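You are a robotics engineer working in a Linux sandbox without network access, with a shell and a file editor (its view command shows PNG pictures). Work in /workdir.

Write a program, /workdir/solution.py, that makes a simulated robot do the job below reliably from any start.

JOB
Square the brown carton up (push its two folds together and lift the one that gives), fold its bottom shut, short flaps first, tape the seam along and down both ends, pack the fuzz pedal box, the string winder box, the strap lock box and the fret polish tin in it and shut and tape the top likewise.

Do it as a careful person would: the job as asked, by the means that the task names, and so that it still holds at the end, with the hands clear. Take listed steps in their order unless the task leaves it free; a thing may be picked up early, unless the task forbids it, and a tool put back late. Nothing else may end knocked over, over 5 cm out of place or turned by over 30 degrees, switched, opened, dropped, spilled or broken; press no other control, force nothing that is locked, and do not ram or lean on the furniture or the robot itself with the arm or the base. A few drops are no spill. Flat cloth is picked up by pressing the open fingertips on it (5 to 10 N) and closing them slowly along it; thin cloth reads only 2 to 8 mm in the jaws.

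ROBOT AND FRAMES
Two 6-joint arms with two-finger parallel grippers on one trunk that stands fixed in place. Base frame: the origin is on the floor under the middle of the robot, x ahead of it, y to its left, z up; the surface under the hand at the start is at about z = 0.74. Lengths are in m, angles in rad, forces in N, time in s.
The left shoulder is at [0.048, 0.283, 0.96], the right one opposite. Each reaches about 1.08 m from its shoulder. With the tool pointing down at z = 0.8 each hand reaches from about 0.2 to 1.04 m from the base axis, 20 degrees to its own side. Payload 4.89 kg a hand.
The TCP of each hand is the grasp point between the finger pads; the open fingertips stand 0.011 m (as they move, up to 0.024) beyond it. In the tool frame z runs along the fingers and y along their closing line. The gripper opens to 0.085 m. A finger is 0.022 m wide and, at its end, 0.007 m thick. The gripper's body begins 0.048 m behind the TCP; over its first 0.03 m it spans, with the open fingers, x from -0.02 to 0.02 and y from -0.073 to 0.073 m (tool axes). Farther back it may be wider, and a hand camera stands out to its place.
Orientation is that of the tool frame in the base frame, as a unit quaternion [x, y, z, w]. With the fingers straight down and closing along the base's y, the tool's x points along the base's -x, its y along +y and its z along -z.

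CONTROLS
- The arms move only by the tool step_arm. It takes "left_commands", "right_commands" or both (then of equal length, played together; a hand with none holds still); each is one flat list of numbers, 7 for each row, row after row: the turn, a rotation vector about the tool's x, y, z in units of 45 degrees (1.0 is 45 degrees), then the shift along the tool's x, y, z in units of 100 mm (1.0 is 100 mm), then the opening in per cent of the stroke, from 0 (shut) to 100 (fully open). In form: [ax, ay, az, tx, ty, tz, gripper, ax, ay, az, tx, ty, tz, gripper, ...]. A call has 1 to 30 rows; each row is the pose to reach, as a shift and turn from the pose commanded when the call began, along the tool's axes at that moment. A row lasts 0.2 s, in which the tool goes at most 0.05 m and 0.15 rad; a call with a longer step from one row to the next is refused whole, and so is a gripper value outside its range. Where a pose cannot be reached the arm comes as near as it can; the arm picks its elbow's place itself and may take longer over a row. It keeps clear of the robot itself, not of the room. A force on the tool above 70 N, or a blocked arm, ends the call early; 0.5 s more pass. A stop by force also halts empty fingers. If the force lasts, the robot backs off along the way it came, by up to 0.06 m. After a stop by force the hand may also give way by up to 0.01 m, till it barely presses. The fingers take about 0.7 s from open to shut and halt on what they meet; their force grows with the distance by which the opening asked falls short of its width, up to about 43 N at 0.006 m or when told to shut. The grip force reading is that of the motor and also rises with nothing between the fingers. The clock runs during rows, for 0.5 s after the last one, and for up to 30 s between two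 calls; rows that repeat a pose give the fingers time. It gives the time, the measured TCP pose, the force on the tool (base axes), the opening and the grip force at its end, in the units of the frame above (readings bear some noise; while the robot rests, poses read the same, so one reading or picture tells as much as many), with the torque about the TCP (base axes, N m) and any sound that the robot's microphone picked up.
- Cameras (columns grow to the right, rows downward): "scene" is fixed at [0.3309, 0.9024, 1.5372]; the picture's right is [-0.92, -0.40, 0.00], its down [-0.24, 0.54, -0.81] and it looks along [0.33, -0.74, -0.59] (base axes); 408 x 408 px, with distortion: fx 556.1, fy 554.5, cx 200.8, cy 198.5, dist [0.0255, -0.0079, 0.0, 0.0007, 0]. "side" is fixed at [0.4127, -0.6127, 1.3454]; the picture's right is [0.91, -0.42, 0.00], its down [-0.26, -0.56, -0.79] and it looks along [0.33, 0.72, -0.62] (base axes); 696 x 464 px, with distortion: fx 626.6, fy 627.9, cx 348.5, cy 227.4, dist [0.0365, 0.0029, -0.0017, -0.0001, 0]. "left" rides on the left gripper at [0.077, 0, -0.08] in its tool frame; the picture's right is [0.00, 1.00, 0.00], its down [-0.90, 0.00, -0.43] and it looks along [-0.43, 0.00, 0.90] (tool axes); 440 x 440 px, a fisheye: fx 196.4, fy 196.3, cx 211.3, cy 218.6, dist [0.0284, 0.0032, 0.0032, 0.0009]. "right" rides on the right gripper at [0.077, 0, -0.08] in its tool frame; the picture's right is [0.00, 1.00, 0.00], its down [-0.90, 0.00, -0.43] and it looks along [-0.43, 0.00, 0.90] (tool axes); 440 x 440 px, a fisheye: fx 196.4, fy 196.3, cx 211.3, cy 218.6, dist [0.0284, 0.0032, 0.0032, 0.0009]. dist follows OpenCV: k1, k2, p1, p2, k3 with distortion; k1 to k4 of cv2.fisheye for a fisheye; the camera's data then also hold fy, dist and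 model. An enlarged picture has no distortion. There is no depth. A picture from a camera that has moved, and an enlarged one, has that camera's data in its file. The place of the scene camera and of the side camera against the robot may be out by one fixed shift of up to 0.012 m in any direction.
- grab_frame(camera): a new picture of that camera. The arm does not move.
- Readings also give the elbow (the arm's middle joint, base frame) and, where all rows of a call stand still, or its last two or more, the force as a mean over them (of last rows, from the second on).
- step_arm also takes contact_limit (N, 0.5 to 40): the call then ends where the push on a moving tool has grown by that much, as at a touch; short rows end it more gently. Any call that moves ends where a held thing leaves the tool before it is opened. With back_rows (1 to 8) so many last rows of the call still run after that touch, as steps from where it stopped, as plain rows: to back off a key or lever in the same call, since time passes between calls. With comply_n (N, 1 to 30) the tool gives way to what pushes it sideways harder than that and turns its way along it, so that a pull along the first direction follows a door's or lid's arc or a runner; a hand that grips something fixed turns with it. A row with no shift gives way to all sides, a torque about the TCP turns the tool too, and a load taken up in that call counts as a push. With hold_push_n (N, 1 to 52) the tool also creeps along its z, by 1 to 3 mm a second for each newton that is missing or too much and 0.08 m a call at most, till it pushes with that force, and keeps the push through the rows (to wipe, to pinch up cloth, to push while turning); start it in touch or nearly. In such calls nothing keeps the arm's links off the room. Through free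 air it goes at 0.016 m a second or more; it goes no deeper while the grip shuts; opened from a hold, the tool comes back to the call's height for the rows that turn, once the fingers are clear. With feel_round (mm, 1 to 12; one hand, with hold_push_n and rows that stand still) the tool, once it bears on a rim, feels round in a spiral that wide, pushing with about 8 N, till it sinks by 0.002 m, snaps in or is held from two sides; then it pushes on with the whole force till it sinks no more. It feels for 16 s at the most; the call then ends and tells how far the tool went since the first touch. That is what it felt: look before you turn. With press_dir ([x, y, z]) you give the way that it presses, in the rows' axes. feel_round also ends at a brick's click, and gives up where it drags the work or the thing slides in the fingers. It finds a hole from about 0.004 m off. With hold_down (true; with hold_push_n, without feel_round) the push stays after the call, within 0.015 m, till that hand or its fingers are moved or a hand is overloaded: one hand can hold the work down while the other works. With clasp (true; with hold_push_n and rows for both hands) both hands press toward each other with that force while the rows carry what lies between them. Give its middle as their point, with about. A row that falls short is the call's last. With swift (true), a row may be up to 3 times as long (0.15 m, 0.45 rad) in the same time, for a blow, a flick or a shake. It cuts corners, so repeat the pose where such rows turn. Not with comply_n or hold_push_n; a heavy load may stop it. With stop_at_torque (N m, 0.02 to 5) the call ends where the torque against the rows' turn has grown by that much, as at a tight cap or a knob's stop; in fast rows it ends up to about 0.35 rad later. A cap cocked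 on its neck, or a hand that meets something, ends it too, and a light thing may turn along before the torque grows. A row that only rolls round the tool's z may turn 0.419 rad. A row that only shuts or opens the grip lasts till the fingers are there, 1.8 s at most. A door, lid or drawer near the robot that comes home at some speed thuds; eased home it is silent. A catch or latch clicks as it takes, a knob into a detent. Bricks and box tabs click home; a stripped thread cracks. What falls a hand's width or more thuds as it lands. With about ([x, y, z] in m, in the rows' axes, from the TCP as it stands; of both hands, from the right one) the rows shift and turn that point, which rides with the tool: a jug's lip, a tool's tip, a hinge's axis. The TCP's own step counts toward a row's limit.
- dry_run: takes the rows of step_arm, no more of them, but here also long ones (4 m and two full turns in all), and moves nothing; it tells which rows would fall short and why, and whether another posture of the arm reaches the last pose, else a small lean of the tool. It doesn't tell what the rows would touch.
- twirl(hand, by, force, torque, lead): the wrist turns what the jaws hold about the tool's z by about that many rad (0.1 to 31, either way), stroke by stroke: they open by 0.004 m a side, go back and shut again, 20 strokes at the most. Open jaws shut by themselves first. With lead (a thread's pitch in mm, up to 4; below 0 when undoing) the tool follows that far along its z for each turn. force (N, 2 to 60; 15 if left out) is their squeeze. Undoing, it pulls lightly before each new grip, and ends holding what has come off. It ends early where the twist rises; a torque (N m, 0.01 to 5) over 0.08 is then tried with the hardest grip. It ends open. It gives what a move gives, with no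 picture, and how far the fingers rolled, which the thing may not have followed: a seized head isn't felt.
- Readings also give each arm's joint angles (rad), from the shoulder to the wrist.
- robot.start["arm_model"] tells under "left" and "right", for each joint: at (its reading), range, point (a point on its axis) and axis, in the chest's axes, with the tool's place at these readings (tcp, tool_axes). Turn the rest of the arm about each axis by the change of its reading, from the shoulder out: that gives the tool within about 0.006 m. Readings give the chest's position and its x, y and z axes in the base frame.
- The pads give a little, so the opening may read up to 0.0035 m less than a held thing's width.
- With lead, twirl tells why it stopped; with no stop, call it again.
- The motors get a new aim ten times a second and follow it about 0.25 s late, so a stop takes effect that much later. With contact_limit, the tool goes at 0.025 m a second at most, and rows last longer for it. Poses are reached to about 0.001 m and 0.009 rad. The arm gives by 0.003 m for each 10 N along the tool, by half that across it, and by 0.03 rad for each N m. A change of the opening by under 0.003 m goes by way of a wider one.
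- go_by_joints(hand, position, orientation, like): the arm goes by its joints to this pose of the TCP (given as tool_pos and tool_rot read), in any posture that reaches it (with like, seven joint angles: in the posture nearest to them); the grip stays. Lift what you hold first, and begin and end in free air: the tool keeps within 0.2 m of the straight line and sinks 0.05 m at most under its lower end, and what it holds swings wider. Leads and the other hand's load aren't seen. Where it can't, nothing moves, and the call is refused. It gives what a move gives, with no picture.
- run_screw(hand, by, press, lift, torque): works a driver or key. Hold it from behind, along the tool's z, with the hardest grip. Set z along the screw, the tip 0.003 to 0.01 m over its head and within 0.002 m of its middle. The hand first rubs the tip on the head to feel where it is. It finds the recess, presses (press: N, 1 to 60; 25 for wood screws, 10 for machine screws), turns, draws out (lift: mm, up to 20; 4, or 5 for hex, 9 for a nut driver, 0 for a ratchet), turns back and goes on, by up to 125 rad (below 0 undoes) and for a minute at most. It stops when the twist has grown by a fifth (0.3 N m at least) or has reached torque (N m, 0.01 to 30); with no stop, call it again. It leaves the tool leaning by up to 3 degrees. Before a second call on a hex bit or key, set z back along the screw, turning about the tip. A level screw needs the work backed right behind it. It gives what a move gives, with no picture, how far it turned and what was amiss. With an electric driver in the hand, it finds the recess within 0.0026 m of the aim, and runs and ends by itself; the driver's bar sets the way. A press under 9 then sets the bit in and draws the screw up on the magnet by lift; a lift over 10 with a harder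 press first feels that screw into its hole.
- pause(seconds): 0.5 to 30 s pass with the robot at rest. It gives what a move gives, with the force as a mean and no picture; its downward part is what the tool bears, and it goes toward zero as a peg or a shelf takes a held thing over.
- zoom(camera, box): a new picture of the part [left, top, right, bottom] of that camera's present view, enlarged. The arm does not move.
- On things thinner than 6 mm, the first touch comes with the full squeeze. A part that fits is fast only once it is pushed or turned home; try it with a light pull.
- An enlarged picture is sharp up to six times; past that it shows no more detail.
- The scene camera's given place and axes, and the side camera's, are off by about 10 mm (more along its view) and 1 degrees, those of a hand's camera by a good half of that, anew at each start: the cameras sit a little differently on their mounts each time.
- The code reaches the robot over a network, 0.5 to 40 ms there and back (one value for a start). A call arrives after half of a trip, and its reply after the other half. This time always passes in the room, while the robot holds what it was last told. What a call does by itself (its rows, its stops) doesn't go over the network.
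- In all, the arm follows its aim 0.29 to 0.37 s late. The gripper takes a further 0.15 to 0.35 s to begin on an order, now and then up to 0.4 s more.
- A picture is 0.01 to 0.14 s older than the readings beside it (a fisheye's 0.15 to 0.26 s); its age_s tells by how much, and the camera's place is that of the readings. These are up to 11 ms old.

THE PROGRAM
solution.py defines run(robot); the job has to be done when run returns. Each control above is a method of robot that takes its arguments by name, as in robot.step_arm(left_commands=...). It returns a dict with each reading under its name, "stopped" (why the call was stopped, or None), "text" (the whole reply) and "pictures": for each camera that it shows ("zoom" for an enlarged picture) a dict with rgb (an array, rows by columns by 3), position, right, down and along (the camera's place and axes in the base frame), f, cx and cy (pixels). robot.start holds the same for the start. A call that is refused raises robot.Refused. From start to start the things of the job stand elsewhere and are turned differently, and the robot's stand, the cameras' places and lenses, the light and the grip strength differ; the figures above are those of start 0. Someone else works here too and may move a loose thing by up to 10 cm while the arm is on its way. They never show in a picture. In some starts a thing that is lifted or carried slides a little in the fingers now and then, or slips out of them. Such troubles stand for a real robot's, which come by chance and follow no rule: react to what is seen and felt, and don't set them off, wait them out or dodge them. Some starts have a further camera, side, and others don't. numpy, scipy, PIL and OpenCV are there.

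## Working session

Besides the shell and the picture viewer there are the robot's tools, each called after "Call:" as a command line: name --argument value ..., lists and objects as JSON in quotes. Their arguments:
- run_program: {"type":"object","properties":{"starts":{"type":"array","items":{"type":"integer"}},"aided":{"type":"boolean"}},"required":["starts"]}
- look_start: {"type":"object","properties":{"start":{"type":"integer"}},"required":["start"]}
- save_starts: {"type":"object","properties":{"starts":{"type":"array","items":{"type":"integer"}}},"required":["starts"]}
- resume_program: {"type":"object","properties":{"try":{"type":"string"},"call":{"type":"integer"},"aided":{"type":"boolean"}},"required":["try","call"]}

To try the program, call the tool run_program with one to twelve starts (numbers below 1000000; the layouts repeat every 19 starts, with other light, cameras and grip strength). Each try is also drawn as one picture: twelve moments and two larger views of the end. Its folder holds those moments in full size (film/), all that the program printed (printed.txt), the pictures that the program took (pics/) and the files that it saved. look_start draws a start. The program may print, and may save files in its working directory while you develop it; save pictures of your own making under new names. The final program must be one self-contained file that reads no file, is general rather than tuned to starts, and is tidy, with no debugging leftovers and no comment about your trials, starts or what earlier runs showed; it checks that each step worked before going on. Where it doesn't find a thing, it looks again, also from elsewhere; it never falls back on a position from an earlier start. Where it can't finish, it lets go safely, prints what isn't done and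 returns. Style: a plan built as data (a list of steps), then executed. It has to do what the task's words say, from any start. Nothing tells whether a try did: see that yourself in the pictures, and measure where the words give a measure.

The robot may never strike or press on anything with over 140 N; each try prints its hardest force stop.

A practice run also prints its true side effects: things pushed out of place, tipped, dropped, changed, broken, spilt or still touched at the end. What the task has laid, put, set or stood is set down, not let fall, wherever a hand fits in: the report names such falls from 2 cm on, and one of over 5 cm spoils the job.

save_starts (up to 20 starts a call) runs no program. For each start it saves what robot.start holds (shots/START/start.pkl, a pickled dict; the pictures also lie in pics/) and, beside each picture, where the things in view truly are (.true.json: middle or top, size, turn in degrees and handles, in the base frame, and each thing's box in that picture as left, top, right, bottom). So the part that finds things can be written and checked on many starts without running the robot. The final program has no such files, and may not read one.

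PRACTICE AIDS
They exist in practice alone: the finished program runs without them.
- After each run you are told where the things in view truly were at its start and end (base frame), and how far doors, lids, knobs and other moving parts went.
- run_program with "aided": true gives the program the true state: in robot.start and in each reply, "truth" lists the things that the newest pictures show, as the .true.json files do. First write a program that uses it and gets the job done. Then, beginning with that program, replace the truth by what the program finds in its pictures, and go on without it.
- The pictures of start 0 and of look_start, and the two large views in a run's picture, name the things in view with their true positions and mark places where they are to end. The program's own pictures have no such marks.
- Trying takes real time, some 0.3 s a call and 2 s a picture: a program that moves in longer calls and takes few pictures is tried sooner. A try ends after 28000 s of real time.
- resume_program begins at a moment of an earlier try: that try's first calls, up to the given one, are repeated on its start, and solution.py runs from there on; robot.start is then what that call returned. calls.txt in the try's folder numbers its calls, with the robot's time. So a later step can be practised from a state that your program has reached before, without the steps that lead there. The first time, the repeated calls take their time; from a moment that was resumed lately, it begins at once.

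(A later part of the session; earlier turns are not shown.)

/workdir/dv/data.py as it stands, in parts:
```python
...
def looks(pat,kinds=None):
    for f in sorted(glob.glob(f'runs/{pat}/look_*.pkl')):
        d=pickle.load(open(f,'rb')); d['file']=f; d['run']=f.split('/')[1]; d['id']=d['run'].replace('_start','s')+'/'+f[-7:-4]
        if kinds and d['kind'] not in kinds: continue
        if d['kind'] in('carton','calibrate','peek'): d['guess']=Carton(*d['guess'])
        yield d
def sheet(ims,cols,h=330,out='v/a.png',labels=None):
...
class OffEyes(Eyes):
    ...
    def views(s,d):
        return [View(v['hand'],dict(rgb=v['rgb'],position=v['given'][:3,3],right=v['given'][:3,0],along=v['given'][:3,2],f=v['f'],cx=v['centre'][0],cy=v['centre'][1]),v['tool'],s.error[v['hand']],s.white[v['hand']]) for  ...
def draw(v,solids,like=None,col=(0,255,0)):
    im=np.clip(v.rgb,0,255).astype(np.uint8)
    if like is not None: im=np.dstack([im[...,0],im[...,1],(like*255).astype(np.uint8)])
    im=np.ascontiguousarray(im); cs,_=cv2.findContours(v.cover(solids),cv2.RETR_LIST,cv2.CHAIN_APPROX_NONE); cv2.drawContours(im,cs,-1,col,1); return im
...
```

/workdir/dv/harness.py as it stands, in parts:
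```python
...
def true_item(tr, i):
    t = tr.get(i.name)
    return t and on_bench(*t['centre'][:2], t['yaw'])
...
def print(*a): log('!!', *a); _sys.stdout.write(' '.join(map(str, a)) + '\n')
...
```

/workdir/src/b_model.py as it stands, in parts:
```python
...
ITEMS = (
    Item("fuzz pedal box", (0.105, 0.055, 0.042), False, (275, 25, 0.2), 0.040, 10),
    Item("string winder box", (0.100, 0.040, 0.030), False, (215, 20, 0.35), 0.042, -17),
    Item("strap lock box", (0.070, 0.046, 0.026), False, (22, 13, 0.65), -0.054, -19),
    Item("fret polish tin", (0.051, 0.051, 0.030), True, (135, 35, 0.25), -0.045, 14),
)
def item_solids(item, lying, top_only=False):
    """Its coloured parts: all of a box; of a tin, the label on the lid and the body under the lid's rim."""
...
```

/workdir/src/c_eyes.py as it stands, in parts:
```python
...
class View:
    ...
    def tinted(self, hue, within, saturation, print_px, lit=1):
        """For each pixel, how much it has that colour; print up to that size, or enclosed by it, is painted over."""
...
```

```bash
cd /workdir && sed -n 331,620p src/d_job.py
```

```text
        return self.arms.holding.get("right", 0) > HANDLE_WIDTH / 2

    def put_gun_back(self):
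        arms, grasp = self.arms, self.gun @ GUN_GRASP
        arms.travel(right=[raised(grasp, 0.25), raised(grasp, 0.03)])
        arms.touch("right", raised(grasp, -0.008), 3)
        arms.fingers("right", 70)
        arms.must(right=backed(arms.aim["right"], 0.07), rest=3)

    def is_gun_down(self):
        return not self.holds_gun() and self.arms.gap("right") > 2 * HANDLE_WIDTH

    def gun_at(self, *station):
        return self.seam @ gun_on(*station) @ GUN_GRASP

    def roll(self, station, speed=0.02, rest=0):
        """Roll the gun to a station on one face of the carton, keeping up its push."""
        facing, _, newtons = station[2:]
        self.arms.rub("right", self.gun_at(*station), self.seam[:3, :3] @ [-cos(facing), 0, -sin(facing)], newtons, speed, rest)
        if DEBUG: note('roller', fm(at(inv(self.seam) @ self.arms.pose('right') @ inv(GUN_GRASP), ROLLER)*1000,1))

    def settle(self, x, z, facing, lead, newtons):
        """The roller bears on the face through (x, z): take that face's place from where the roller is."""
        normal = np.array([cos(facing), 0, sin(facing)])
        contact = at(inv(self.seam) @ self.arms.pose("right") @ inv(GUN_GRASP), ROLLER) - ROLLER_RADIUS * normal
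        error = normal * ((contact - [x, 0, z]) @ normal)
        self.seam = self.seam @ shift(error)
        self.arms.aim["right"] = self.gun_at(*(contact - error)[::2], facing, lead, newtons)
        if DEBUG: note('settle', fm(error*1000,1))

    def tape(self):
        """Lay one strip up the far wall, along the seam and down the near wall, and cut it."""
        if self.attempt:
            self.let_go()
            self.take_gun()
        arms, top, gun, wall = self.arms, self.carton.top(), self.gun_at, LENGTH / 2 + CARD
        self.seam, self.unrolled = top, False
        over, on = easiest("left", [[raised(straddle(top, lean), z) for z in (0.075, 0)] for lean in (35, 45, 55)])
        self.go(left=over, grips={"left": 68})
        arms.must(left=on, speed=0.04)
        arms.lean_on("left", 24)
        above = gun(wall + 0.018, 0.05, 0, 13, 0)
        arms.travel(right=[drawn_in("right", raised(arms.aim["right"], BENCH + 0.28 - arms.aim["right"][2, 3])),
                           shift(0, -0.1, 0) @ above, above, gun(wall + 0.014, -0.05, 0, 13, 0)])
        if not arms.touch("right", gun(wall - 0.012, -0.05, 0, 13, 0), 2.5):
            raise Trouble("the roller did not meet the far wall")
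        self.settle(wall, 0, 0, 13, 1)
        arms.heard = ""
        self.roll((wall, -0.05, 0, 13, 6), rest=8)
        self.roll((wall, -0.012, 0, 15, 6), 0.012, 2)
        self.unrolled = "rip" in arms.heard
        arms.must(right=[gun(wall, -0.003, 0, 17, 5), gun(wall - 0.002, -0.002, 45, 18, 5), gun(wall - 0.012, 0, 90, 18, 5)],
                  speed=0.012, rate=0.2, rest=2)
        self.roll((wall - 0.012, 0, 90, 18, 8), rest=3)
        self.roll((0.05, 0, 90, 5, 8))
        self.roll((0, 0, 90, 0, 8), rest=4)
        self.settle(0, 0, 90, 0, 8)
        *way, side = easiest("left", [[shift(0, y, z) @ beside_seam(top, lean) for y, z in ((0.03, 0.04), (0, 0.012), (0, 0))]
                                      for lean in (45, 53, 61)])
        arms.must(left=shift(-0.01, 0, 0.035) @ arms.aim["left"], speed=0.05)
        arms.travel(left=[shift(-0.04, 0.1, 0.02) @ arms.aim["left"], *way], grips={"left": 0})
        arms.must(left=side, speed=0.03)
        arms.lean_on("left", 24)
        self.roll((-0.05, 0, 90, 10, 8))
        self.roll((-0.092, 0, 90, 26, 8), 0.025, 2)
        arms.must(right=[gun(-wall - 0.003, 0, 90, 30, 5), gun(-wall - 0.003, 0, 135, 38, 2),
                         gun(-wall - 0.003, -0.002, 180, 48, 0), gun(-wall - 0.002, -0.009, 180, 56, 0)], speed=0.03, rate=0.2)
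        self.roll((-wall, -0.009, 180, 56, 6), rest=8)
        self.roll((-wall, -0.056, 180, 56, 6), 0.012, 2)
        self.carton = self.carton._replace(near=90, far=90, left=90, right=90)
        for lead in (48, 44, 41, 38, 35, 32):
            blade = max(0, 0.0256 * cos(lead) - 0.0118 * sin(lead) - ROLLER_RADIUS)
            arms.must(right=gun(-wall - blade, -0.056, 180, lead, 3), rate=0.2, rest=2)
            if "snap" in arms.heard:
                break
        arms.must(right=[gun(-wall - 0.035, -0.056, 180, 45, 0), gun(-wall - 0.05, 0.06, 180, 30, 0)], speed=0.08)
        arms.travel(left=shift(0, 0.02, 0.05) @ arms.aim["left"], right=shift(0, -0.15, 0) @ arms.aim["right"])

    def is_taped(self):
        """Whether tape is seen along the seam and down the near wall; glare may hide it from one place."""
        carton = self.inspect(["left"])
        covered = self.eyes.taped(carton, self.views[0])
        if not covered.all():
            covered |= self.eyes.taped(carton, self.look_at("left", at(carton.top(), [-0.05, 0, 0]), (-0.24, 0.06, 0.2), 0.16))
        return self.unrolled and covered[:20].mean() > 0.85 and covered[20:].mean() > 0.6 and "snap" in self.arms.heard

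    # ---- packing

    def find_items(self):
        """Look over the bench to the left of the carton."""
        middle, margin = np.array([self.edge + 0.2, self.lane + 0.29, BENCH]), 0.17 + 0.03 * self.attempt
        self.bring_over("left", middle, OVERLOOKS[(self.attempt + 1) % 3])
        views = [self.eyes.picture("left", [middle + [x, 0, 0]], margin) for x in (-0.09, 0.09)]
        for item in ITEMS:
            lying = self.eyes.item(item, views, middle, margin + 0.09, self.carton.solids())
            if lying is not None:
                self.items[item] = lying
        if DEBUG: seen_bench(self)

    def has_seen_items(self):
        return len(self.items) == len(ITEMS)

    def find(self, item):
        """How a thing lies on the bench, where it was last seen or on the way from there to the carton; or None."""
        last, carton = self.items[item][:3, 3], self.carton.base()[:3, 3]
        for share, offset, within in ((0, 0, 0.13), (0, 1, 0.2), (0.5, 2, 0.22), (1, 0, 0.28)):
            near = last + share * (carton - last)
            view = self.look_at("left", near, OVERLOOKS[offset], within)
            lying = self.eyes.item(item, [view], near, within, self.carton.solids())
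            if DEBUG: seen_item(self, item, lying)
            if lying is not None:
                self.items[item] = lying
                return lying
        return None

    def pack(self, item):
        arms, width = self.arms, item.size[1]
        lying = self.find(item)
        if lying is None:
            raise Lost("the %s is not to be seen" % item.name)
        self.packed.pop(item, None)
        grasp, way = packing_poses(item, lying, self.carton)
        self.go(left=backed(grasp, 0.06), grips={"left": (width + 0.018) / STROKE})
        view = self.eyes.picture("left", item_solids(item, lying), 0.1)
        again = self.eyes.item(item, [view], lying[:3, 3], 0.15, self.carton.solids())
        if DEBUG: seen_item(self, item, again)
        if again is not None and apart(again, lying)[0] > 0.007:
            self.items[item] = again
            raise Trouble("the %s has been moved" % item.name)
        arms.ease(left=grasp)
        arms.take("left", width)
        self.carried = grasp
        arms.must(left=raised(grasp, 0.05), speed=0.08)
        self.go(left=way[0])
        self.packed[item] = self.carton.base() @ shift(item.x, KNUCKLES * sin(item.tilt), 0)
        arms.must(left=way[1:3], speed=0.07, rest=2)
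        if self.attempt < 2:        # the last time, it is set down on whatever lies in its place
            arms.ease(left=way[3])
        arms.touch("left", raised(way[-1], -0.02), 2)
        arms.fingers("left", (width + 0.006) / STROKE)
        self.withdraw(way, item.tilt)

    def withdraw(self, way, tilt):
        """Take the empty hand out of the carton; if that hangs on it, go back and stand the hand up a little."""
        arms, low = self.arms, self.arms.aim["left"]
        for less in (0, 4, 8):
            loose = shift(low[:3, 3]) @ turn(self.carton.base()[:3, 0], -np.sign(tilt) * less) @ shift(-low[:3, 3]) @ low
            arms.must(left=[low, loose, raised(loose, 0.03)], speed=0.05, rest=5)
            if arms.force("left")[2] > -0.9:
                return arms.must(left=way[1::-1], speed=0.07)
        arms.must(left=low, speed=0.05)
        raise Lost("the left hand does not come free of the carton")

    def is_packed(self, item):
        """Whether a thing is seen in the carton; or, as glare may hide it, went in and is nowhere on the bench."""
        middle, row = at(self.inspect(["left"]).base(), [item.x / 2, 0, 0]), np.sign(item.tilt)
        for offset in ((-0.02, -0.02 * row, 0.35), (-2 * item.x, -0.03 * row, 0.35), (-0.02, -0.1 * row, 0.35)):
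            view = self.look_at("left", middle, offset, 0.14)
            inside = self.eyes.item(item, [view], middle, 0.12, packed=True)
            if DEBUG: seen_item(self, item, inside, 'inside')
            if inside is not None and (np.abs(at(inv(self.carton.base()), inside[:3, 3])[:2]) < [LENGTH / 2, WIDTH / 2]).all():
                self.packed[item] = inside
                return True
        return item in self.packed and self.find(item) is None

    def push_aside(self, item):
        """Push a packed thing to the wall on its side with shut fingertips, to make room beside it."""
        arms, floor, (_, width, height), side = self.arms, self.carton.floor(), item.size, np.sign(item.tilt)
        x, y, _ = at(inv(floor), self.packed[item][:3, 3])
        start, end, low = side * y - width / 2 - 0.02, WIDTH / 2 - width - 0.011, height - 0.014
        marks = ((0, 0.17), (0, 0.08), (start, height + 0.015), (start, low), (end, low), (end - 0.004, height + 0.015))
        way = easiest("left", [[floor @ shift(x, side * y, z) @ turn(X, np.degrees(side * y / KNUCKLES))
                                @ place([off, 0, 0], attitude, [0, 0, tip(0)]) for y, z in marks]
                               for _, attitude, off in reaching_in(item)])
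        self.go(left=way[0], grips={"left": 0})
        arms.must(left=way[1:3], speed=0.07, rest=2)
        arms.ease(left=way[3:5], rest=2)
        arms.must(left=[way[5], way[1], way[0]], speed=0.07)

    def is_aside(self, item):
        if not self.is_packed(item):
            return False
        y = at(inv(self.carton.base()), self.packed[item][:3, 3])[1]
        return np.sign(item.tilt) * y > (WIDTH - item.size[1]) / 2 - 0.008


def reaching_in(item):
    """Ways for the left hand to get to an item's place, its camera toward the carton's middle.

    Each is a lean, the attitude, and how far beyond the item's middle the fingers keep so as to clear the near flap.
    """
    if item.x > 0:
        return [(lean, upright(180, lean), 0) for lean in (12, 18, 24)]
    return [(lean, upright(0, lean, 180), max(0, -0.043 + 0.14 * sin(lean) - item.x)) for lean in (0, 5)[:2 - item.round]]


def packing_poses(item, lying, carton):
    """Where the left hand takes an item, and the way on which it lowers it into its corner.

    The knuckles only just fit between the long flaps, so the hand keeps them in the middle
    and tilts to bring the item to its side. An item that lies far off is taken a little askew.
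    """
    length, width, height = item.size
    floor = carton.floor()
    tips = max(0.009, height - 0.02)
    tilted = floor @ shift(item.x, (tips + KNUCKLES) * sin(item.tilt), 0.01 + width / 2 * abs(sin(item.tilt))) @ turn(X, item.tilt)
    options = []
    for (lean, attitude, off), roll, pitch in product(reaching_in(item), (0, -11, 11), (0, -12, 12, -24, 24)):
        hold = place([off, 0, tips + 0.011 * sin(lean)], attitude, [0, 0, tip(55)])
        askew = shift(off, 0, tips) @ turn(X, roll) @ turn(Y, pitch) @ shift(-off, 0, -tips) @ hold
        way = [floor @ shift(item.x, 0, z) @ hold for z in (0.18, 0.08)]
        way += [raised(tilted @ hold, z + length / 2 * sin(abs(pitch))) for z in (0.035, 0)]
        for yaw in range(0, 360, 20 if item.round else 180):
            grasp = lying @ turn(Z, yaw) @ shift(0, 0, 0.02 * sin(abs(roll))) @ askew
            options.append((1.5 * abs(roll) + abs(pitch) + lean / 3, [grasp, backed(grasp, 0.06)] + way))
    grasp, _, *way = easiest("left", [poses for _, poses in sorted(options, key=lambda option: option[0])])
    return grasp, way


# ---------------------------------------------------------------- the plan: (what, step, check, arguments...)

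def shutting(end):
    return [
        ("turn the carton for taping its " + end, Job.set_for_taping, Job.is_in_place),
        ("fold the far short flap of the " + end, Job.fold_short, Job.is_folded, "far"),
        ("fold the near short flap of the " + end, Job.fold_short, Job.is_folded, "near"),
        ("fold the long flaps of the " + end, Job.fold_long, Job.are_long_flaps_in),
        ("take the tape gun for the " + end, Job.take_gun, Job.holds_gun),
        ("tape the " + end, Job.tape, Job.is_taped),
        ("put the tape gun back after the " + end, Job.put_gun_back, Job.is_gun_down),
    ]


def packing(first, beside):
    return [
        ("pack the " + first.name, Job.pack, Job.is_packed, first),
        ("make room beside the " + first.name, Job.push_aside, Job.is_aside, first),
        ("pack the " + beside.name, Job.pack, Job.is_packed, beside),
    ]


PLAN = [
    ("find the carton and the tape gun", Job.survey, Job.has_seen_bench),
    ("see how the cameras sit", Job.calibrate, Job.is_calibrated),
    ("slide the flat carton into the clear", Job.draw_clear, Job.is_in_place),
    ("push its folds together and lift the one that gives", Job.part_layers, Job.is_parted),
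    ("square the carton up", Job.raise_walls, Job.is_square),
    ("stand it bottom up", Job.tip_over, Job.stands_on, "flaps"),
    *shutting("bottom"),
    ("tip the carton on its end", Job.tip_over, Job.stands_on, "end"),
    ("tip it on its bottom", Job.tip_over, Job.stands_on, "bottom"),
    ("find the things to pack", Job.find_items, Job.has_seen_items),
    ("slide the carton toward them", Job.set_for_packing, Job.is_in_place),
    *packing(*ITEMS[:2]),
    *packing(*ITEMS[2:]),
    *shutting("top"),
]


def carry_out(job, what, step, check, *args):
    """Do a step till its check says that it worked, three times at the most."""
    for job.attempt in range(3):
        try:
            step(job, *args)
        except (Trouble, job.arms.robot.Refused) as trouble:
            print("%s: %s" % (what, trouble))
            job.let_go()
        if check(job, *args):
            return
    raise Trouble("it did not work in three goes")


def run(robot):
    job = Job(robot)
    for k, entry in enumerate(PLAN):
        try:
            carry_out(job, *entry)
        except (Trouble, Lost, robot.Refused) as trouble:
            print("Stopped at '%s': %s." % (entry[0], trouble))
            print("Not done: " + "; ".join(what for what, *_ in PLAN[k:]) + ".")
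            break
    else:
        print("The carton is packed, shut and taped.")
    try:
        job.let_go()
    except (Trouble, robot.Refused) as trouble:
        print("The hands could not be drawn clear: %s." % trouble)
```

```bash
cd /workdir && cat mk dv/harness.py dv/data.py dv/x10.py; ls runs/052_start22 | head -80
```

```text
#!/usr/bin/env python3
"""mk [LAST [RUN STEP]]: build a development solution.py; mk final: the plain one"""
import sys,glob,pickle,base64,os,py_compile
os.chdir('/workdir'); a=sys.argv[1:]
parts=[open(f'src/{f}.py').read() for f in('a_base','b_model','c_eyes','d_job')]; s=''.join(parts)
if a[:1]==['final']: s=''.join(l for l in s.splitlines(True) if 'if DEBUG:' not in l)
else:
    j0=''.join(parts[:3]).count('\n')+1; state=''
    if len(a)>1:
        d=glob.glob(f'runs/{a[1]}*')[0]; raw=open(f'{d}/state_{int(a[2]):02d}.pkl','rb').read(); state=base64.b64encode(raw).decode()
        print('resume',os.path.basename(d),'call',pickle.loads(raw)['n'])
    s+=open('dv/harness.py').read()+f"JOB0,JOB1={j0},{j0+parts[3].count(chr(10))}\nLAST={a[0] if a else 99}\nSTATE='{state}'\n"
    if os.environ.get('X'): s+=open(os.environ['X']).read()
open('solution.py','w').write(s); py_compile.compile('solution.py',doraise=True)

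# ================================================================ development only
import pickle as _pk, base64 as _b64, sys as _sys, traceback as _tb, time as _time
from scipy.optimize import least_squares as _lsq
DEBUG = True
PEEK = (14, 29)
np.set_printoptions(precision=3, suppress=True, linewidth=200)
_log = open('log.txt', 'w')
def log(*a): _log.write(' '.join(map(str, a)) + '\n'); _log.flush()
def fm(v, n=0): return '(' + ','.join(f'{x:.{n}f}' for x in np.ravel(v)) + ')'
def fc(c): return f'{c.stance} {c.x*1000:.0f},{c.y*1000:.0f} y{c.yaw:.1f} s{c.skew:.1f} f{fm(c[5:])}'
def _line():
    f = _sys._getframe(); out = []
    while f:
        if f.f_code.co_filename == _line.__code__.co_filename and JOB0 <= f.f_lineno <= JOB1 and f.f_code.co_name not in ('go', 'look_at', 'bring_over'):
            out.append(f'{f.f_code.co_name[:6]}:{f.f_lineno-JOB0+1}')
        f = f.f_back
    return out[0] if out else ''
_SKIP = ('time', 'tool_pos', 'tool_rot', 'ft_force', 'ft_torque', 'finger_gap', 'gripper_force', 'joint angles', 'elbow', 'chest position', 'chest axes', 'mean force', 'stops so far')
class Spy:
    def __init__(s, robot, n):
        s.r = robot; s.n = n; s.start = robot.start; s.Refused = robot.Refused; s.truths = []; s.shots = []
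    def __getattr__(s, name):
        f = getattr(s.r, name)
        def call(**kw):
            o = f(**kw); s.n += 1
            if name in ('zoom', 'grab_frame'):
                s.truths.append(o.get('truth')); s.shots.append(s.n)
            else:
                m = ''
                for h in HANDS:
                    if h + '_commands' in kw or name != 'step_arm':
                        F = o.get(h + '_mean force', o[h + '_ft_force'])
                        m += f" {h[0]}{fm(np.array(o[h+'_tool_pos'])*1000)} F{fm(F,1)} g{o[h+'_finger_gap']*1000:.0f}"
                log(f"[{s.n}] {_line()}{m}")
                for ln in o['text'].split('\n'):
                    if ln and ln.split(':')[0].replace('left_', '').replace('right_', '') not in _SKIP and 'joints allow' not in ln and 'still pressing' not in ln:
                        log('    >>', 'touch' if 'changed by as much as was asked' in ln else ln[:260])
            return o
        return call
def merged(truths):
    out = {}
    for tr in truths:
        for t in tr or []: out[t['name']] = t
    return out
def true_carton(tr, g):
    walls = [t['centre'] for n, t in tr.items() if n == 'brown carton' or n.endswith(' wall')]
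    flaps = [t for n, t in tr.items() if n.endswith(' flap')]
    if not walls: return None
    names = list(HINGE)
    def pts(c): return np.array([c.wall(n)[:3, 3] for n in names] + [at(c.wall(n), [0, 0, e * HINGE[n]]) for e in (1, -1) for n in names])
    P = np.array(walls + [t['pivot'] for t in flaps]); best = None
    for dyaw, dx, dy in [(0, 0, 0)] + list(product((-25, 0, 25), (-.04, .04), (-.04, .04))):
        c = g._replace(yaw=g.yaw + dyaw, x=g.x + dx, y=g.y + dy)
        for _ in range(3):
            D = np.linalg.norm(pts(c)[None] - P[:, None], axis=2); D[:len(walls), 4:] = 9; D[len(walls):, :4] = 9; k = D.argmin(1)
            mk = lambda v: g._replace(x=v[0], y=v[1], yaw=v[2], skew=v[3])
            r = _lsq(lambda v: np.r_[(pts(mk(v))[k] - P).ravel(), (v[3] - g.skew) * 1e-5], [c.x, c.y, c.yaw, c.skew], x_scale=[.01, .01, 5, 5]); c = mk(r.x)
        if best is None or r.cost < best[0]: best = (r.cost, c, k)
        if r.cost < 2e-5: break
    cost, c, k = best; low = {}
    for t, j in zip(flaps, k[len(walls):]):
        if j < 8: c = c._replace(**{names[j - 4]: t['now']})
        else: low[names[j - 8][0]] = t['now']
    true_carton.note = f'rms{np.sqrt(2*cost/len(P))*1000:.1f} tilt{tr["brown carton"]["tilt"] if "brown carton" in tr else "?"} low{low}'
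    return c
def true_gun(tr):
    t = tr.get('red tape gun')
    return t and shift(t['handles'][0]) @ turn(Z, t['yaw'])
def true_item(tr, i):
    t = tr.get(i.name)
    return t and on_bench(*t['centre'][:2], t['yaw'])
def note(*a): log('     ', *a)
def print(*a): log('!!', *a); _sys.stdout.write(' '.join(map(str, a)) + '\n')
_picture = Eyes.picture
_views = []
def _spy_picture(s, hand, *a):
    zoom = []; robot = s.arms.robot; f = robot.zoom
    robot.zoom = lambda **k: zoom.append(f(**k)) or zoom[0]
    v = _picture(s, hand, *a); del robot.zoom
    _views.append(dict(hand=hand, rgb=zoom[0]['pictures']['zoom']['rgb'], given=v.given, tool=v.tool, f=v.f, centre=v.centre)); return v
Eyes.picture = _spy_picture
def keep(job, kind, **d):
    spy = job.arms.robot; e = job.eyes
    d.update(kind=kind, truth=merged(spy.truths), views=list(_views), mount=e.mount, error=dict(e.error), white=dict(e.white), lit=dict(e.lit), carton=job.carton)
    _pk.dump({k: tuple(v) if isinstance(v, tuple) else v for k, v in d.items()}, open(f'look_{spy.n:03d}.pkl', 'wb'))
    spy.truths = []; _views.clear(); return d['truth']
def dT(A, B, per=360):
    if A is None: return 'NONE'
    if B is None: return fm(A[:2, 3] * 1e3) + f' y{yaw_of(A):.0f}'
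    return f'{fm(A[:2,3]*1e3)} y{yaw_of(A):.0f} err{fm((A[:2,3]-B[:2,3])*1e3,1)} {wrap(yaw_of(A)-yaw_of(B),per):+.1f}'
def seen_carton(job, share, c, kind='carton'):
    tr = keep(job, kind, guess=job.carton, seen=c); t = true_carton(tr, c); m = ''
    if t: m = f' err({(c.x-t.x)*1e3:+.1f},{(c.y-t.y)*1e3:+.1f}) y{c.yaw-t.yaw:+.1f} s{c.skew-t.skew:+.1f} true f{fm(t[5:])} {true_carton.note[:14]}'
    log(f'   SEEN {share:.2f}', fc(c), m)
def seen_bench(job):
    job.arms.robot.truths.append(job.arms.robot.start.get('truth')); tr = keep(job, 'bench')
    log('   SEEN bench', job.edge, job.carton and fc(job.carton), 'gun', dT(job.gun, true_gun(tr)), *[i.name[:5] + dT(job.items.get(i), true_item(tr, i), 180) for i in ITEMS])
def seen_gun(job, G): log('   SEEN gun', dT(G, true_gun(keep(job, 'gun', guess=job.gun))))
def seen_item(job, i, T, kind='item'):
    tr = keep(job, kind, guess=job.items.get(i), item=i); t = tr.get(i.name)
    log('   SEEN', kind, i.name[:6], dT(T, true_item(tr, i), 180), f"z{t['centre'][2]} t{t['tilt']}" if t else '')
_carry_out = carry_out
def carry_out(job, *entry):
    k = _PLAN.index(entry); spy = job.arms.robot
    log(f'== {k} {entry[0]} ({_time.time()-T0:.0f} s)')
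    _carry_out(job, *entry)
    if k in PEEK:
        t = job.carton.wall('near')[:3, 3]
        job.go(right=job.eyes.facing(t, t + [-0.2, -0.06, 0.17])); job.eyes.picture('right', [t], 0.14); keep(job, 'peek', guess=job.carton); job.go(right=job.lookout('right'))
    d = {a: b for a, b in job.__dict__.items() if a not in ('arms', 'eyes', 'views')}
    d['carton'] = tuple(d['carton']); d.update({k: {i.name: T for i, T in d[k].items()} for k in ('items', 'packed')})
    _pk.dump(dict(job=d, arms={a: getattr(job.arms, a) for a in ('aim', 'grip', 'holding')}, eyes={a: b for a, b in job.eyes.__dict__.items() if a != 'arms'}, n=spy.n, step=k + 1), open(f'state_{k+1:02d}.pkl', 'wb'))
_run, _Job, _PLAN, T0 = run, Job, list(PLAN), _time.time()
def run(robot):
    global Job
    st = _pk.loads(_b64.b64decode(STATE)) if STATE else None
    spy = Spy(robot, st['n'] if st else 0); PLAN[:] = _PLAN[st['step'] if st else 0:LAST + 1]
    if st:
        job = _Job.__new__(_Job); job.__dict__.update(st['job']); job.arms = Arms(spy); job.arms.__dict__.update(st['arms']); job.views = []
        job.eyes = Eyes.__new__(Eyes); job.eyes.__dict__.update(st['eyes']); job.eyes.arms = job.arms
        job.carton = Carton(*job.carton); job.__dict__.update({k: {i: T for i in ITEMS for n, T in st['job'].get(k, {}).items() if n == i.name} for k in ('items', 'packed')})
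        Job = lambda robot: job
    try: _run(spy)
    except Exception: log('CRASH', _tb.format_exc()[-900:])
    log(f'== end ({_time.time()-T0:.0f} s)')
"""offline access to the saved looks"""
import sys,glob,pickle,os,json,time
os.chdir('/workdir')
for f in ('a_base','b_model','c_eyes'): exec(compile(open(f'src/{f}.py').read(),f,'exec'))
from scipy.optimize import least_squares as _lsq
_h=open('dv/harness.py').read(); exec(_h[_h.index('def true_carton'):_h.index('def note')]); exec(_h[_h.index('def fm'):_h.index('def _line')])
DEBUG=True; NOTES=[]
def note(*a): NOTES.append(' '.join(map(str,a)))
exec(_h[_h.index('def dT'):_h.index('def seen_carton')])
np.set_printoptions(precision=3,suppress=True,linewidth=200)
LAY=json.load(open('layouts.json'))
def looks(pat,kinds=None):
    for f in sorted(glob.glob(f'runs/{pat}/look_*.pkl')):
        d=pickle.load(open(f,'rb')); d['file']=f; d['run']=f.split('/')[1]; d['id']=d['run'].replace('_start','s')+'/'+f[-7:-4]
        if kinds and d['kind'] not in kinds: continue
        if d['kind'] in('carton','calibrate','peek'): d['guess']=Carton(*d['guess'])
        yield d
def sheet(ims,cols,h=330,out='v/a.png',labels=None):
    ims=[cv2.resize(i,(int(i.shape[1]*h/i.shape[0]),h),interpolation=cv2.INTER_AREA) for i in ims]
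    w=max(i.shape[1] for i in ims); M=np.zeros((-(-len(ims)//cols)*h,cols*w,3),np.uint8)
    for k,i in enumerate(ims):
        if i.ndim==2: i=np.dstack([i]*3)
        i=np.ascontiguousarray(i)
        if labels: cv2.putText(i,labels[k],(3,12),0,.4,(255,255,0),1)
        M[k//cols*h:k//cols*h+h,k%cols*w:k%cols*w+i.shape[1]]=i
    cv2.imwrite(out,M[...,::-1])
class OffEyes(Eyes):
    def __init__(s,d):
        s.mount=d['mount']; s.error=dict(d.get('error') or dict.fromkeys(HANDS,np.eye(4))); s.white=dict(d.get('white') or dict.fromkeys(HANDS,np.ones(3))); s.lit=dict(d.get('lit',{}))
    def views(s,d):
        return [View(v['hand'],dict(rgb=v['rgb'],position=v['given'][:3,3],right=v['given'][:3,0],along=v['given'][:3,2],f=v['f'],cx=v['centre'][0],cy=v['centre'][1]),v['tool'],s.error[v['hand']],s.white[v['hand']]) for v in d['views']]
def draw(v,solids,like=None,col=(0,255,0)):
    im=np.clip(v.rgb,0,255).astype(np.uint8)
    if like is not None: im=np.dstack([im[...,0],im[...,1],(like*255).astype(np.uint8)])
    im=np.ascontiguousarray(im); cs,_=cv2.findContours(v.cover(solids),cv2.RETR_LIST,cv2.CHAIN_APPROX_NONE); cv2.drawContours(im,cs,-1,col,1); return im
def dc(c,t): return f'dx{(c.x-t.x)*1000:+5.1f} dy{(c.y-t.y)*1000:+5.1f} yaw{c.yaw-t.yaw:+5.1f} sk{c.skew-t.skew:+5.1f} f{fm(np.subtract(c[5:],t[5:]))}'
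def white_of(v):
    l=np.log(v.rgb+4); u=l[...,0]-l[...,1]; w=l[...,2]-l[...,1]
    P=np.array([[[x,y,.74] for y in np.arange(-.6,.1,.004)] for x in np.arange(.6,.9,.004)]); px=v.project(P)
    u,w,g=[sample(a,px) for a in (u,w,v.rgb[...,1])]; ok=(np.abs(u)<.13)&(np.abs(w)<.16)&(g>80)
    return np.exp([np.median(u[ok]),0,np.median(w[ok])])
exec(open('/workdir/dv/data.py').read())
ims=[]; i=ITEMS[3]
D=[d for d in looks('051_start[28]',['bench']) if d['carton'][0]=='bottom']+[d for d in looks('050_start10',['item']) if d['item'][0]==i.name][1:4:2]
for d in D:
    e=OffEyes(d); v=e.views(d)[-1]; T=true_item(d['truth'],i); NOTES.clear()
    like=v.tinted(*i.colour,.016*v.f/np.linalg.norm(v.camera[:3,3]-T[:3,3]))
    P=e.item(i,[v],T[:3,3],.2); print(d['id'],dT(P,T),NOTES)
    p=v.project(at(T,[0,0,.03])).astype(int); r=int(.07*v.f/np.linalg.norm(v.camera[:3,3]-T[:3,3])); sl=np.s_[max(0,p[1]-r):p[1]+r,max(0,p[0]-r):p[0]+r]
    ims+=[draw(v,item_solids(i,T if P is None else P),col=(255,0,0))[sl],(like*255).astype(np.uint8)[sl]]
sheet(ims,4,250)
calls.txt
film
film.png
log.txt
look_003.pkl
look_022.pkl
look_031.pkl
look_039.pkl
look_051.pkl
look_062.pkl
look_071.pkl
look_080.pkl
look_089.pkl
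look_104.pkl
look_106.pkl
look_139.pkl
look_156.pkl
look_169.pkl
look_171.pkl
look_175.pkl
look_178.pkl
look_181.pkl
pics
printed.txt
solution.py
state_01.pkl
state_02.pkl
state_03.pkl
state_04.pkl
state_05.pkl
state_06.pkl
state_07.pkl
state_08.pkl
state_09.pkl
state_10.pkl
state_11.pkl
state_12.pkl
state_13.pkl
state_14.pkl
state_15.pkl
```

```bash
cd /workdir && tail -22 runs/052_start22/log.txt | cut -c1-260; echo; grep -n "pack" runs/052_start26/log.txt | head -30 | cut -c1-260; echo; cat runs/052_start30/log.txt | tail -30 | cut -c1-260
```

```text
      spot 0.95 2
      spot 0.71 2
      spot 0.89 2
      spot 0.10 1
   SEEN bench 0.6000000000000002 bottom 712,-112 y-0.1 s-2.5 f(-0,1,2,2) gun (715,-448) y6 fuzz (701,91) y1 err(0.8,1.1) +0.7 strin(814,78) y90 err(-0.9,2.1) -0.4 strap(891,175) y-49 err(-1.4,1.5) +0.8 fret NONE
[176] find_i:422 l(806,310,1053) F(0.1,0.1,0.1) g51 r(657,-425,1063) F(-0.1,-0.2,0.0) g51
      spot 0.71 2
      spot 0.80 2
      spot 0.88 2
      spot 0.00 0
   SEEN bench 0.6000000000000002 bottom 712,-112 y-0.1 s-2.5 f(-0,1,2,2) gun (715,-448) y6 err(-3.1,-0.4) +0.8 fuzz (701,92) y-179 err(1.0,2.2) +0.6 strin(815,78) y91 err(-0.3,2.3) +0.7 strap(891,176) y-49 err(-1.1,1.7) +0.5 fret NONE
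[179] find_i:422 l(795,199,943) F(-0.1,0.0,-0.1) g51 r(657,-424,1064) F(-0.2,0.2,-0.0) g51
      spot 0.79 2
      spot 0.73 2
      spot 0.83 2
      spot 0.00 1
   SEEN bench 0.6000000000000002 bottom 712,-112 y-0.1 s-2.5 f(-0,1,2,2) gun (715,-448) y6 fuzz (701,91) y1 err(1.3,1.0) +0.8 strin(814,78) y90 err(-0.7,1.8) +0.1 strap(890,174) y-49 err(-1.5,0.4) +0.5 fret NONE
!! Stopped at 'find the things to pack': it did not work in three goes.
!! Not done: find the things to pack; slide the carton toward them; pack the fuzz pedal box; make room beside the fuzz pedal box; pack the string winder box; pack the strap lock box; make room beside the strap lock box; pack the fret polish tin; turn the carto
[182] let_go:88 l(785,201,982) F(-0.8,-0.3,-0.2) g51 r(646,-440,1100) F(-0.6,-0.2,-0.1) g51
[183] let_go:90 l(687,47,1066) F(-0.1,-0.3,-0.1) g51 r(687,-273,1065) F(0.1,0.0,-0.2) g51
== end (1167 s)

217:== 15 find the things to pack (1181 s)
233:== 17 pack the fuzz pedal box (1213 s)
237:[195] pack:453 l(630,143,843) F(-0.2,0.2,-0.3) g73
240:[197] pack:460 l(632,150,807) F(0.6,-0.1,1.3) g73
242:!! pack the fuzz pedal box: a move was cut short: stopped in row 10 (left hand): the force on the tool changed by as much as was asked; the commanded pose now lies on the row's line, as far along as the tool got
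259:[210] pack:453 l(629,143,844) F(0.5,-0.0,-0.0) g73
262:[212] pack:460 l(631,150,807) F(-0.3,-0.3,1.3) g73
264:!! pack the fuzz pedal box: a move was cut short: stopped in row 11 (left hand): the force on the tool changed by as much as was asked; the commanded pose now lies on the row's line, as far along as the tool got
281:[225] pack:453 l(628,144,843) F(0.2,0.0,-0.2) g73
284:[227] pack:460 l(632,151,809) F(0.6,0.1,1.5) g73
286:!! pack the fuzz pedal box: a move was cut short: stopped in row 10 (left hand): the force on the tool changed by as much as was asked; the commanded pose now lies on the row's line, as far along as the tool got
300:!! Stopped at 'pack the fuzz pedal box': it did not work in three goes.
301:!! Not done: pack the fuzz pedal box; make room beside the fuzz pedal box; pack the string winder box; pack the strap lock box; make room beside the strap lock box; pack the fret polish tin; turn the carton for taping its top; fold the far short flap of th

== 3 push its folds together and lift the one that gives (173 s)
[32] part_l:158 l(684,-26,788) F(1.2,-1.1,9.9) g37 r(683,-412,789) F(-0.1,0.1,-0.1) g26
[33] part_l:159 l(687,-26,788) F(-2.0,-0.6,3.9) g37 r(683,-413,784) F(0.1,-0.5,0.7) g26
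    >> touch
!! push its folds together and lift the one that gives: a move was cut short: stopped in row 3 (left hand): the force on the tool changed by as much as was asked; the commanded pose now lies on the row's line, as far along as the tool got
[34] let_go:88 l(688,-21,826) F(-0.6,0.1,-0.6) g34 r(683,-421,823) F(0.0,-0.7,0.2) g26
[35] let_go:90 l(660,-57,904) F(0.0,-0.1,0.0) g34 r(659,-379,906) F(-0.1,-0.2,0.2) g26
[36] inspec:65 l(659,-56,904) F(-0.1,-0.1,0.1) g34 r(658,-379,904) F(0.1,0.1,0.1) g26
   SEEN 0.92 side 685,-148 y-0.5 s88.2 f(0,0,0,0)  err(-0.1,-0.7) y-0.3 s+0.5 true f(0,0,0,0) rms0.5 tilt0 l
[39] part_l:158 l(688,-27,787) F(3.4,-0.9,11.0) g38 r(684,-413,790) F(0.1,0.0,0.0) g26
[40] part_l:159 l(687,-27,783) F(-0.6,1.1,3.9) g38 r(683,-414,784) F(-0.8,0.2,-0.1) g26
    >> touch
!! push its folds together and lift the one that gives: a move was cut short: stopped in row 3 (left hand): the force on the tool changed by as much as was asked; the commanded pose now lies on the row's line, as far along as the tool got
[41] let_go:88 l(687,-20,821) F(0.0,0.8,0.1) g34 r(683,-422,823) F(-0.1,-0.6,0.2) g26
[42] let_go:90 l(658,-55,905) F(0.1,0.1,0.2) g34 r(660,-378,904) F(0.1,-0.1,0.1) g26
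[43] inspec:65 l(660,-56,904) F(0.1,0.0,-0.0) g34 r(659,-379,906) F(0.1,0.1,0.1) g26
   SEEN 0.88 side 685,-148 y-0.4 s88.3 f(0,0,0,0)  err(-0.4,-0.8) y-0.3 s+0.5 true f(0,0,0,0) rms0.5 tilt0 l
[46] part_l:158 l(686,-26,787) F(4.9,-0.8,17.2) g38 r(681,-413,790) F(-0.0,-0.0,-0.2) g26
[47] part_l:159 l(688,-27,780) F(1.5,-1.2,4.4) g38 r(683,-413,780) F(0.1,0.1,-0.5) g26
    >> touch
!! push its folds together and lift the one that gives: a move was cut short: stopped in row 4 (left hand): the force on the tool changed by as much as was asked; the commanded pose now lies on the row's line, as far along as the tool got
[48] let_go:88 l(686,-20,817) F(0.0,-0.3,0.2) g34 r(684,-421,819) F(0.2,0.1,0.5) g26
[49] let_go:90 l(659,-55,904) F(0.0,0.1,0.2) g34 r(660,-378,905) F(-0.0,-0.2,0.1) g26
[50] inspec:65 l(659,-56,904) F(0.1,0.0,0.2) g34 r(658,-379,905) F(-0.1,0.1,-0.0) g26
   SEEN 0.90 side 684,-150 y-0.2 s88.2 f(0,0,0,0)  err(-0.2,-0.5) y-0.3 s+0.5 true f(0,0,0,0) rms0.6 tilt0 l
!! Stopped at 'push its folds together and lift the one that gives': it did not work in three goes.
!! Not done: push its folds together and lift the one that gives; square the carton up; stand it bottom up; turn the carton for taping its bottom; fold the far short flap of the bottom; fold the near short flap of the bottom; fold the long flaps of the bottom;
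[53] let_go:88 l(648,-41,940) F(1.1,-1.0,-0.2) g34 r(647,-396,939) F(-0.5,-0.6,-0.4) g26
[54] let_go:90 l(658,-59,905) F(0.2,0.1,0.1) g34 r(657,-382,904) F(0.1,-0.1,-0.2) g26
== end (294 s)
```

```bash
cd /workdir && cat > dv/x11.py <<'E'
exec(open('/workdir/dv/data.py').read())
ims=[]; i=ITEMS[3]
D=[d for d in looks('052_start22',['bench']) if d['carton'][0]=='bottom']
for d in D:
    e=OffEyes(d)
    print(d['truth'].get(i.name))
    for v in e.views(d):
        T=true_item(d['truth'],i)
        like=v.tinted(*i.colour,.016*v.f/np.linalg.norm(v.camera[:3,3]-[.8,.15,.74]))
        ims+=[draw(v,item_solids(i,T) if T is not None else [],col=(255,0,0)),(like*255).astype(np.uint8)]
sheet(ims,4,300)
E
python3 dv/x11.py; sed -n 228,246p runs/052_start26/log.txt | cut -c1-200; ls runs/052_start26/film runs/052_start30/film
```

```text
{'name': 'fret polish tin', 'centre': [0.63, 0.202, 0.755], 'size': [0.051, 0.051, 0.03], 'yaw': -30.0, 'tilt': 0, 'foot_top_z': [0.74, 0.77]}
{'name': 'fret polish tin', 'centre': [0.63, 0.202, 0.755], 'size': [0.051, 0.051, 0.03], 'yaw': -30.0, 'tilt': 0, 'foot_top_z': [0.74, 0.77]}
{'name': 'fret polish tin', 'centre': [0.63, 0.202, 0.755], 'size': [0.051, 0.051, 0.03], 'yaw': -30.0, 'tilt': 0, 'foot_top_z': [0.74, 0.77]}
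[187] slide_:247 r(663,-77,903) F(0.1,-0.3,0.4) g4
[188] slide_:248 r(663,-77,903) F(-0.0,-0.0,-0.1) g26
[189] slide_:249 r(663,-77,953) F(0.4,-0.5,0.4) g26
[190] inspec:65 l(635,154,1063) F(0.1,-0.2,-0.1) g51 r(634,-168,1066) F(-0.2,-0.1,0.1) g26
   SEEN 0.83 bottom 660,-7 y0.1 s-2.4 f(-1,0,1,3)  err(+0.4,-0.2) y-0.2 s-0.2 true f(0,0,1,2) rms0.3 tilt90 
== 17 pack the fuzz pedal box (1213 s)
[193] find:438 l(624,186,985) F(-0.1,0.2,-0.1) g51 r(606,-318,1063) F(0.0,-0.3,-0.1) g26
      spot 0.77 1
   SEEN item fuzz p (632,159) y82 err(0.3,0.2) -0.3 z0.761 t0
[195] pack:453 l(630,143,843) F(-0.2,0.2,-0.3) g73
      spot 0.00 0
   SEEN item fuzz p NONE z0.761 t0
[197] pack:460 l(632,150,807) F(0.6,-0.1,1.3) g73
    >> touch
!! pack the fuzz pedal box: a move was cut short: stopped in row 10 (left hand): the force on the tool changed by as much as was asked; the commanded pose now lies on the row's line, as far along as t
[198] let_go:88 l(629,141,847) F(0.2,0.1,-0.3) g73 r(596,-334,1097) F(-0.8,0.3,-0.2) g26
[199] let_go:90 l(635,152,1064) F(-0.1,0.1,0.1) g73 r(634,-167,1064) F(0.1,0.2,0.0) g26
[200] inspec:65 l(635,154,1064) F(0.1,-0.0,-0.1) g73
   SEEN 0.79 bottom 655,1 y-5.3 s-2.4 f(-0,0,0,2)  err(+0.2,-0.2) y-0.2 s+0.0 true f(0,0,-0,1) rms0.4 tilt90 
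runs/052_start26/film:
00_0s.png
01_38s.png
02_73s.png
03_103s.png
04_130s.png
05_168s.png
06_233s.png
07_298s.png
08_374s.png
09_471s.png
10_592s.png
11_723s.png

runs/052_start30/film:
00_0s.png
01_22s.png
02_29s.png
03_49s.png
04_65s.png
05_72s.png
06_86s.png
07_94s.png
08_115s.png
09_136s.png
10_144s.png
11_155s.png
```

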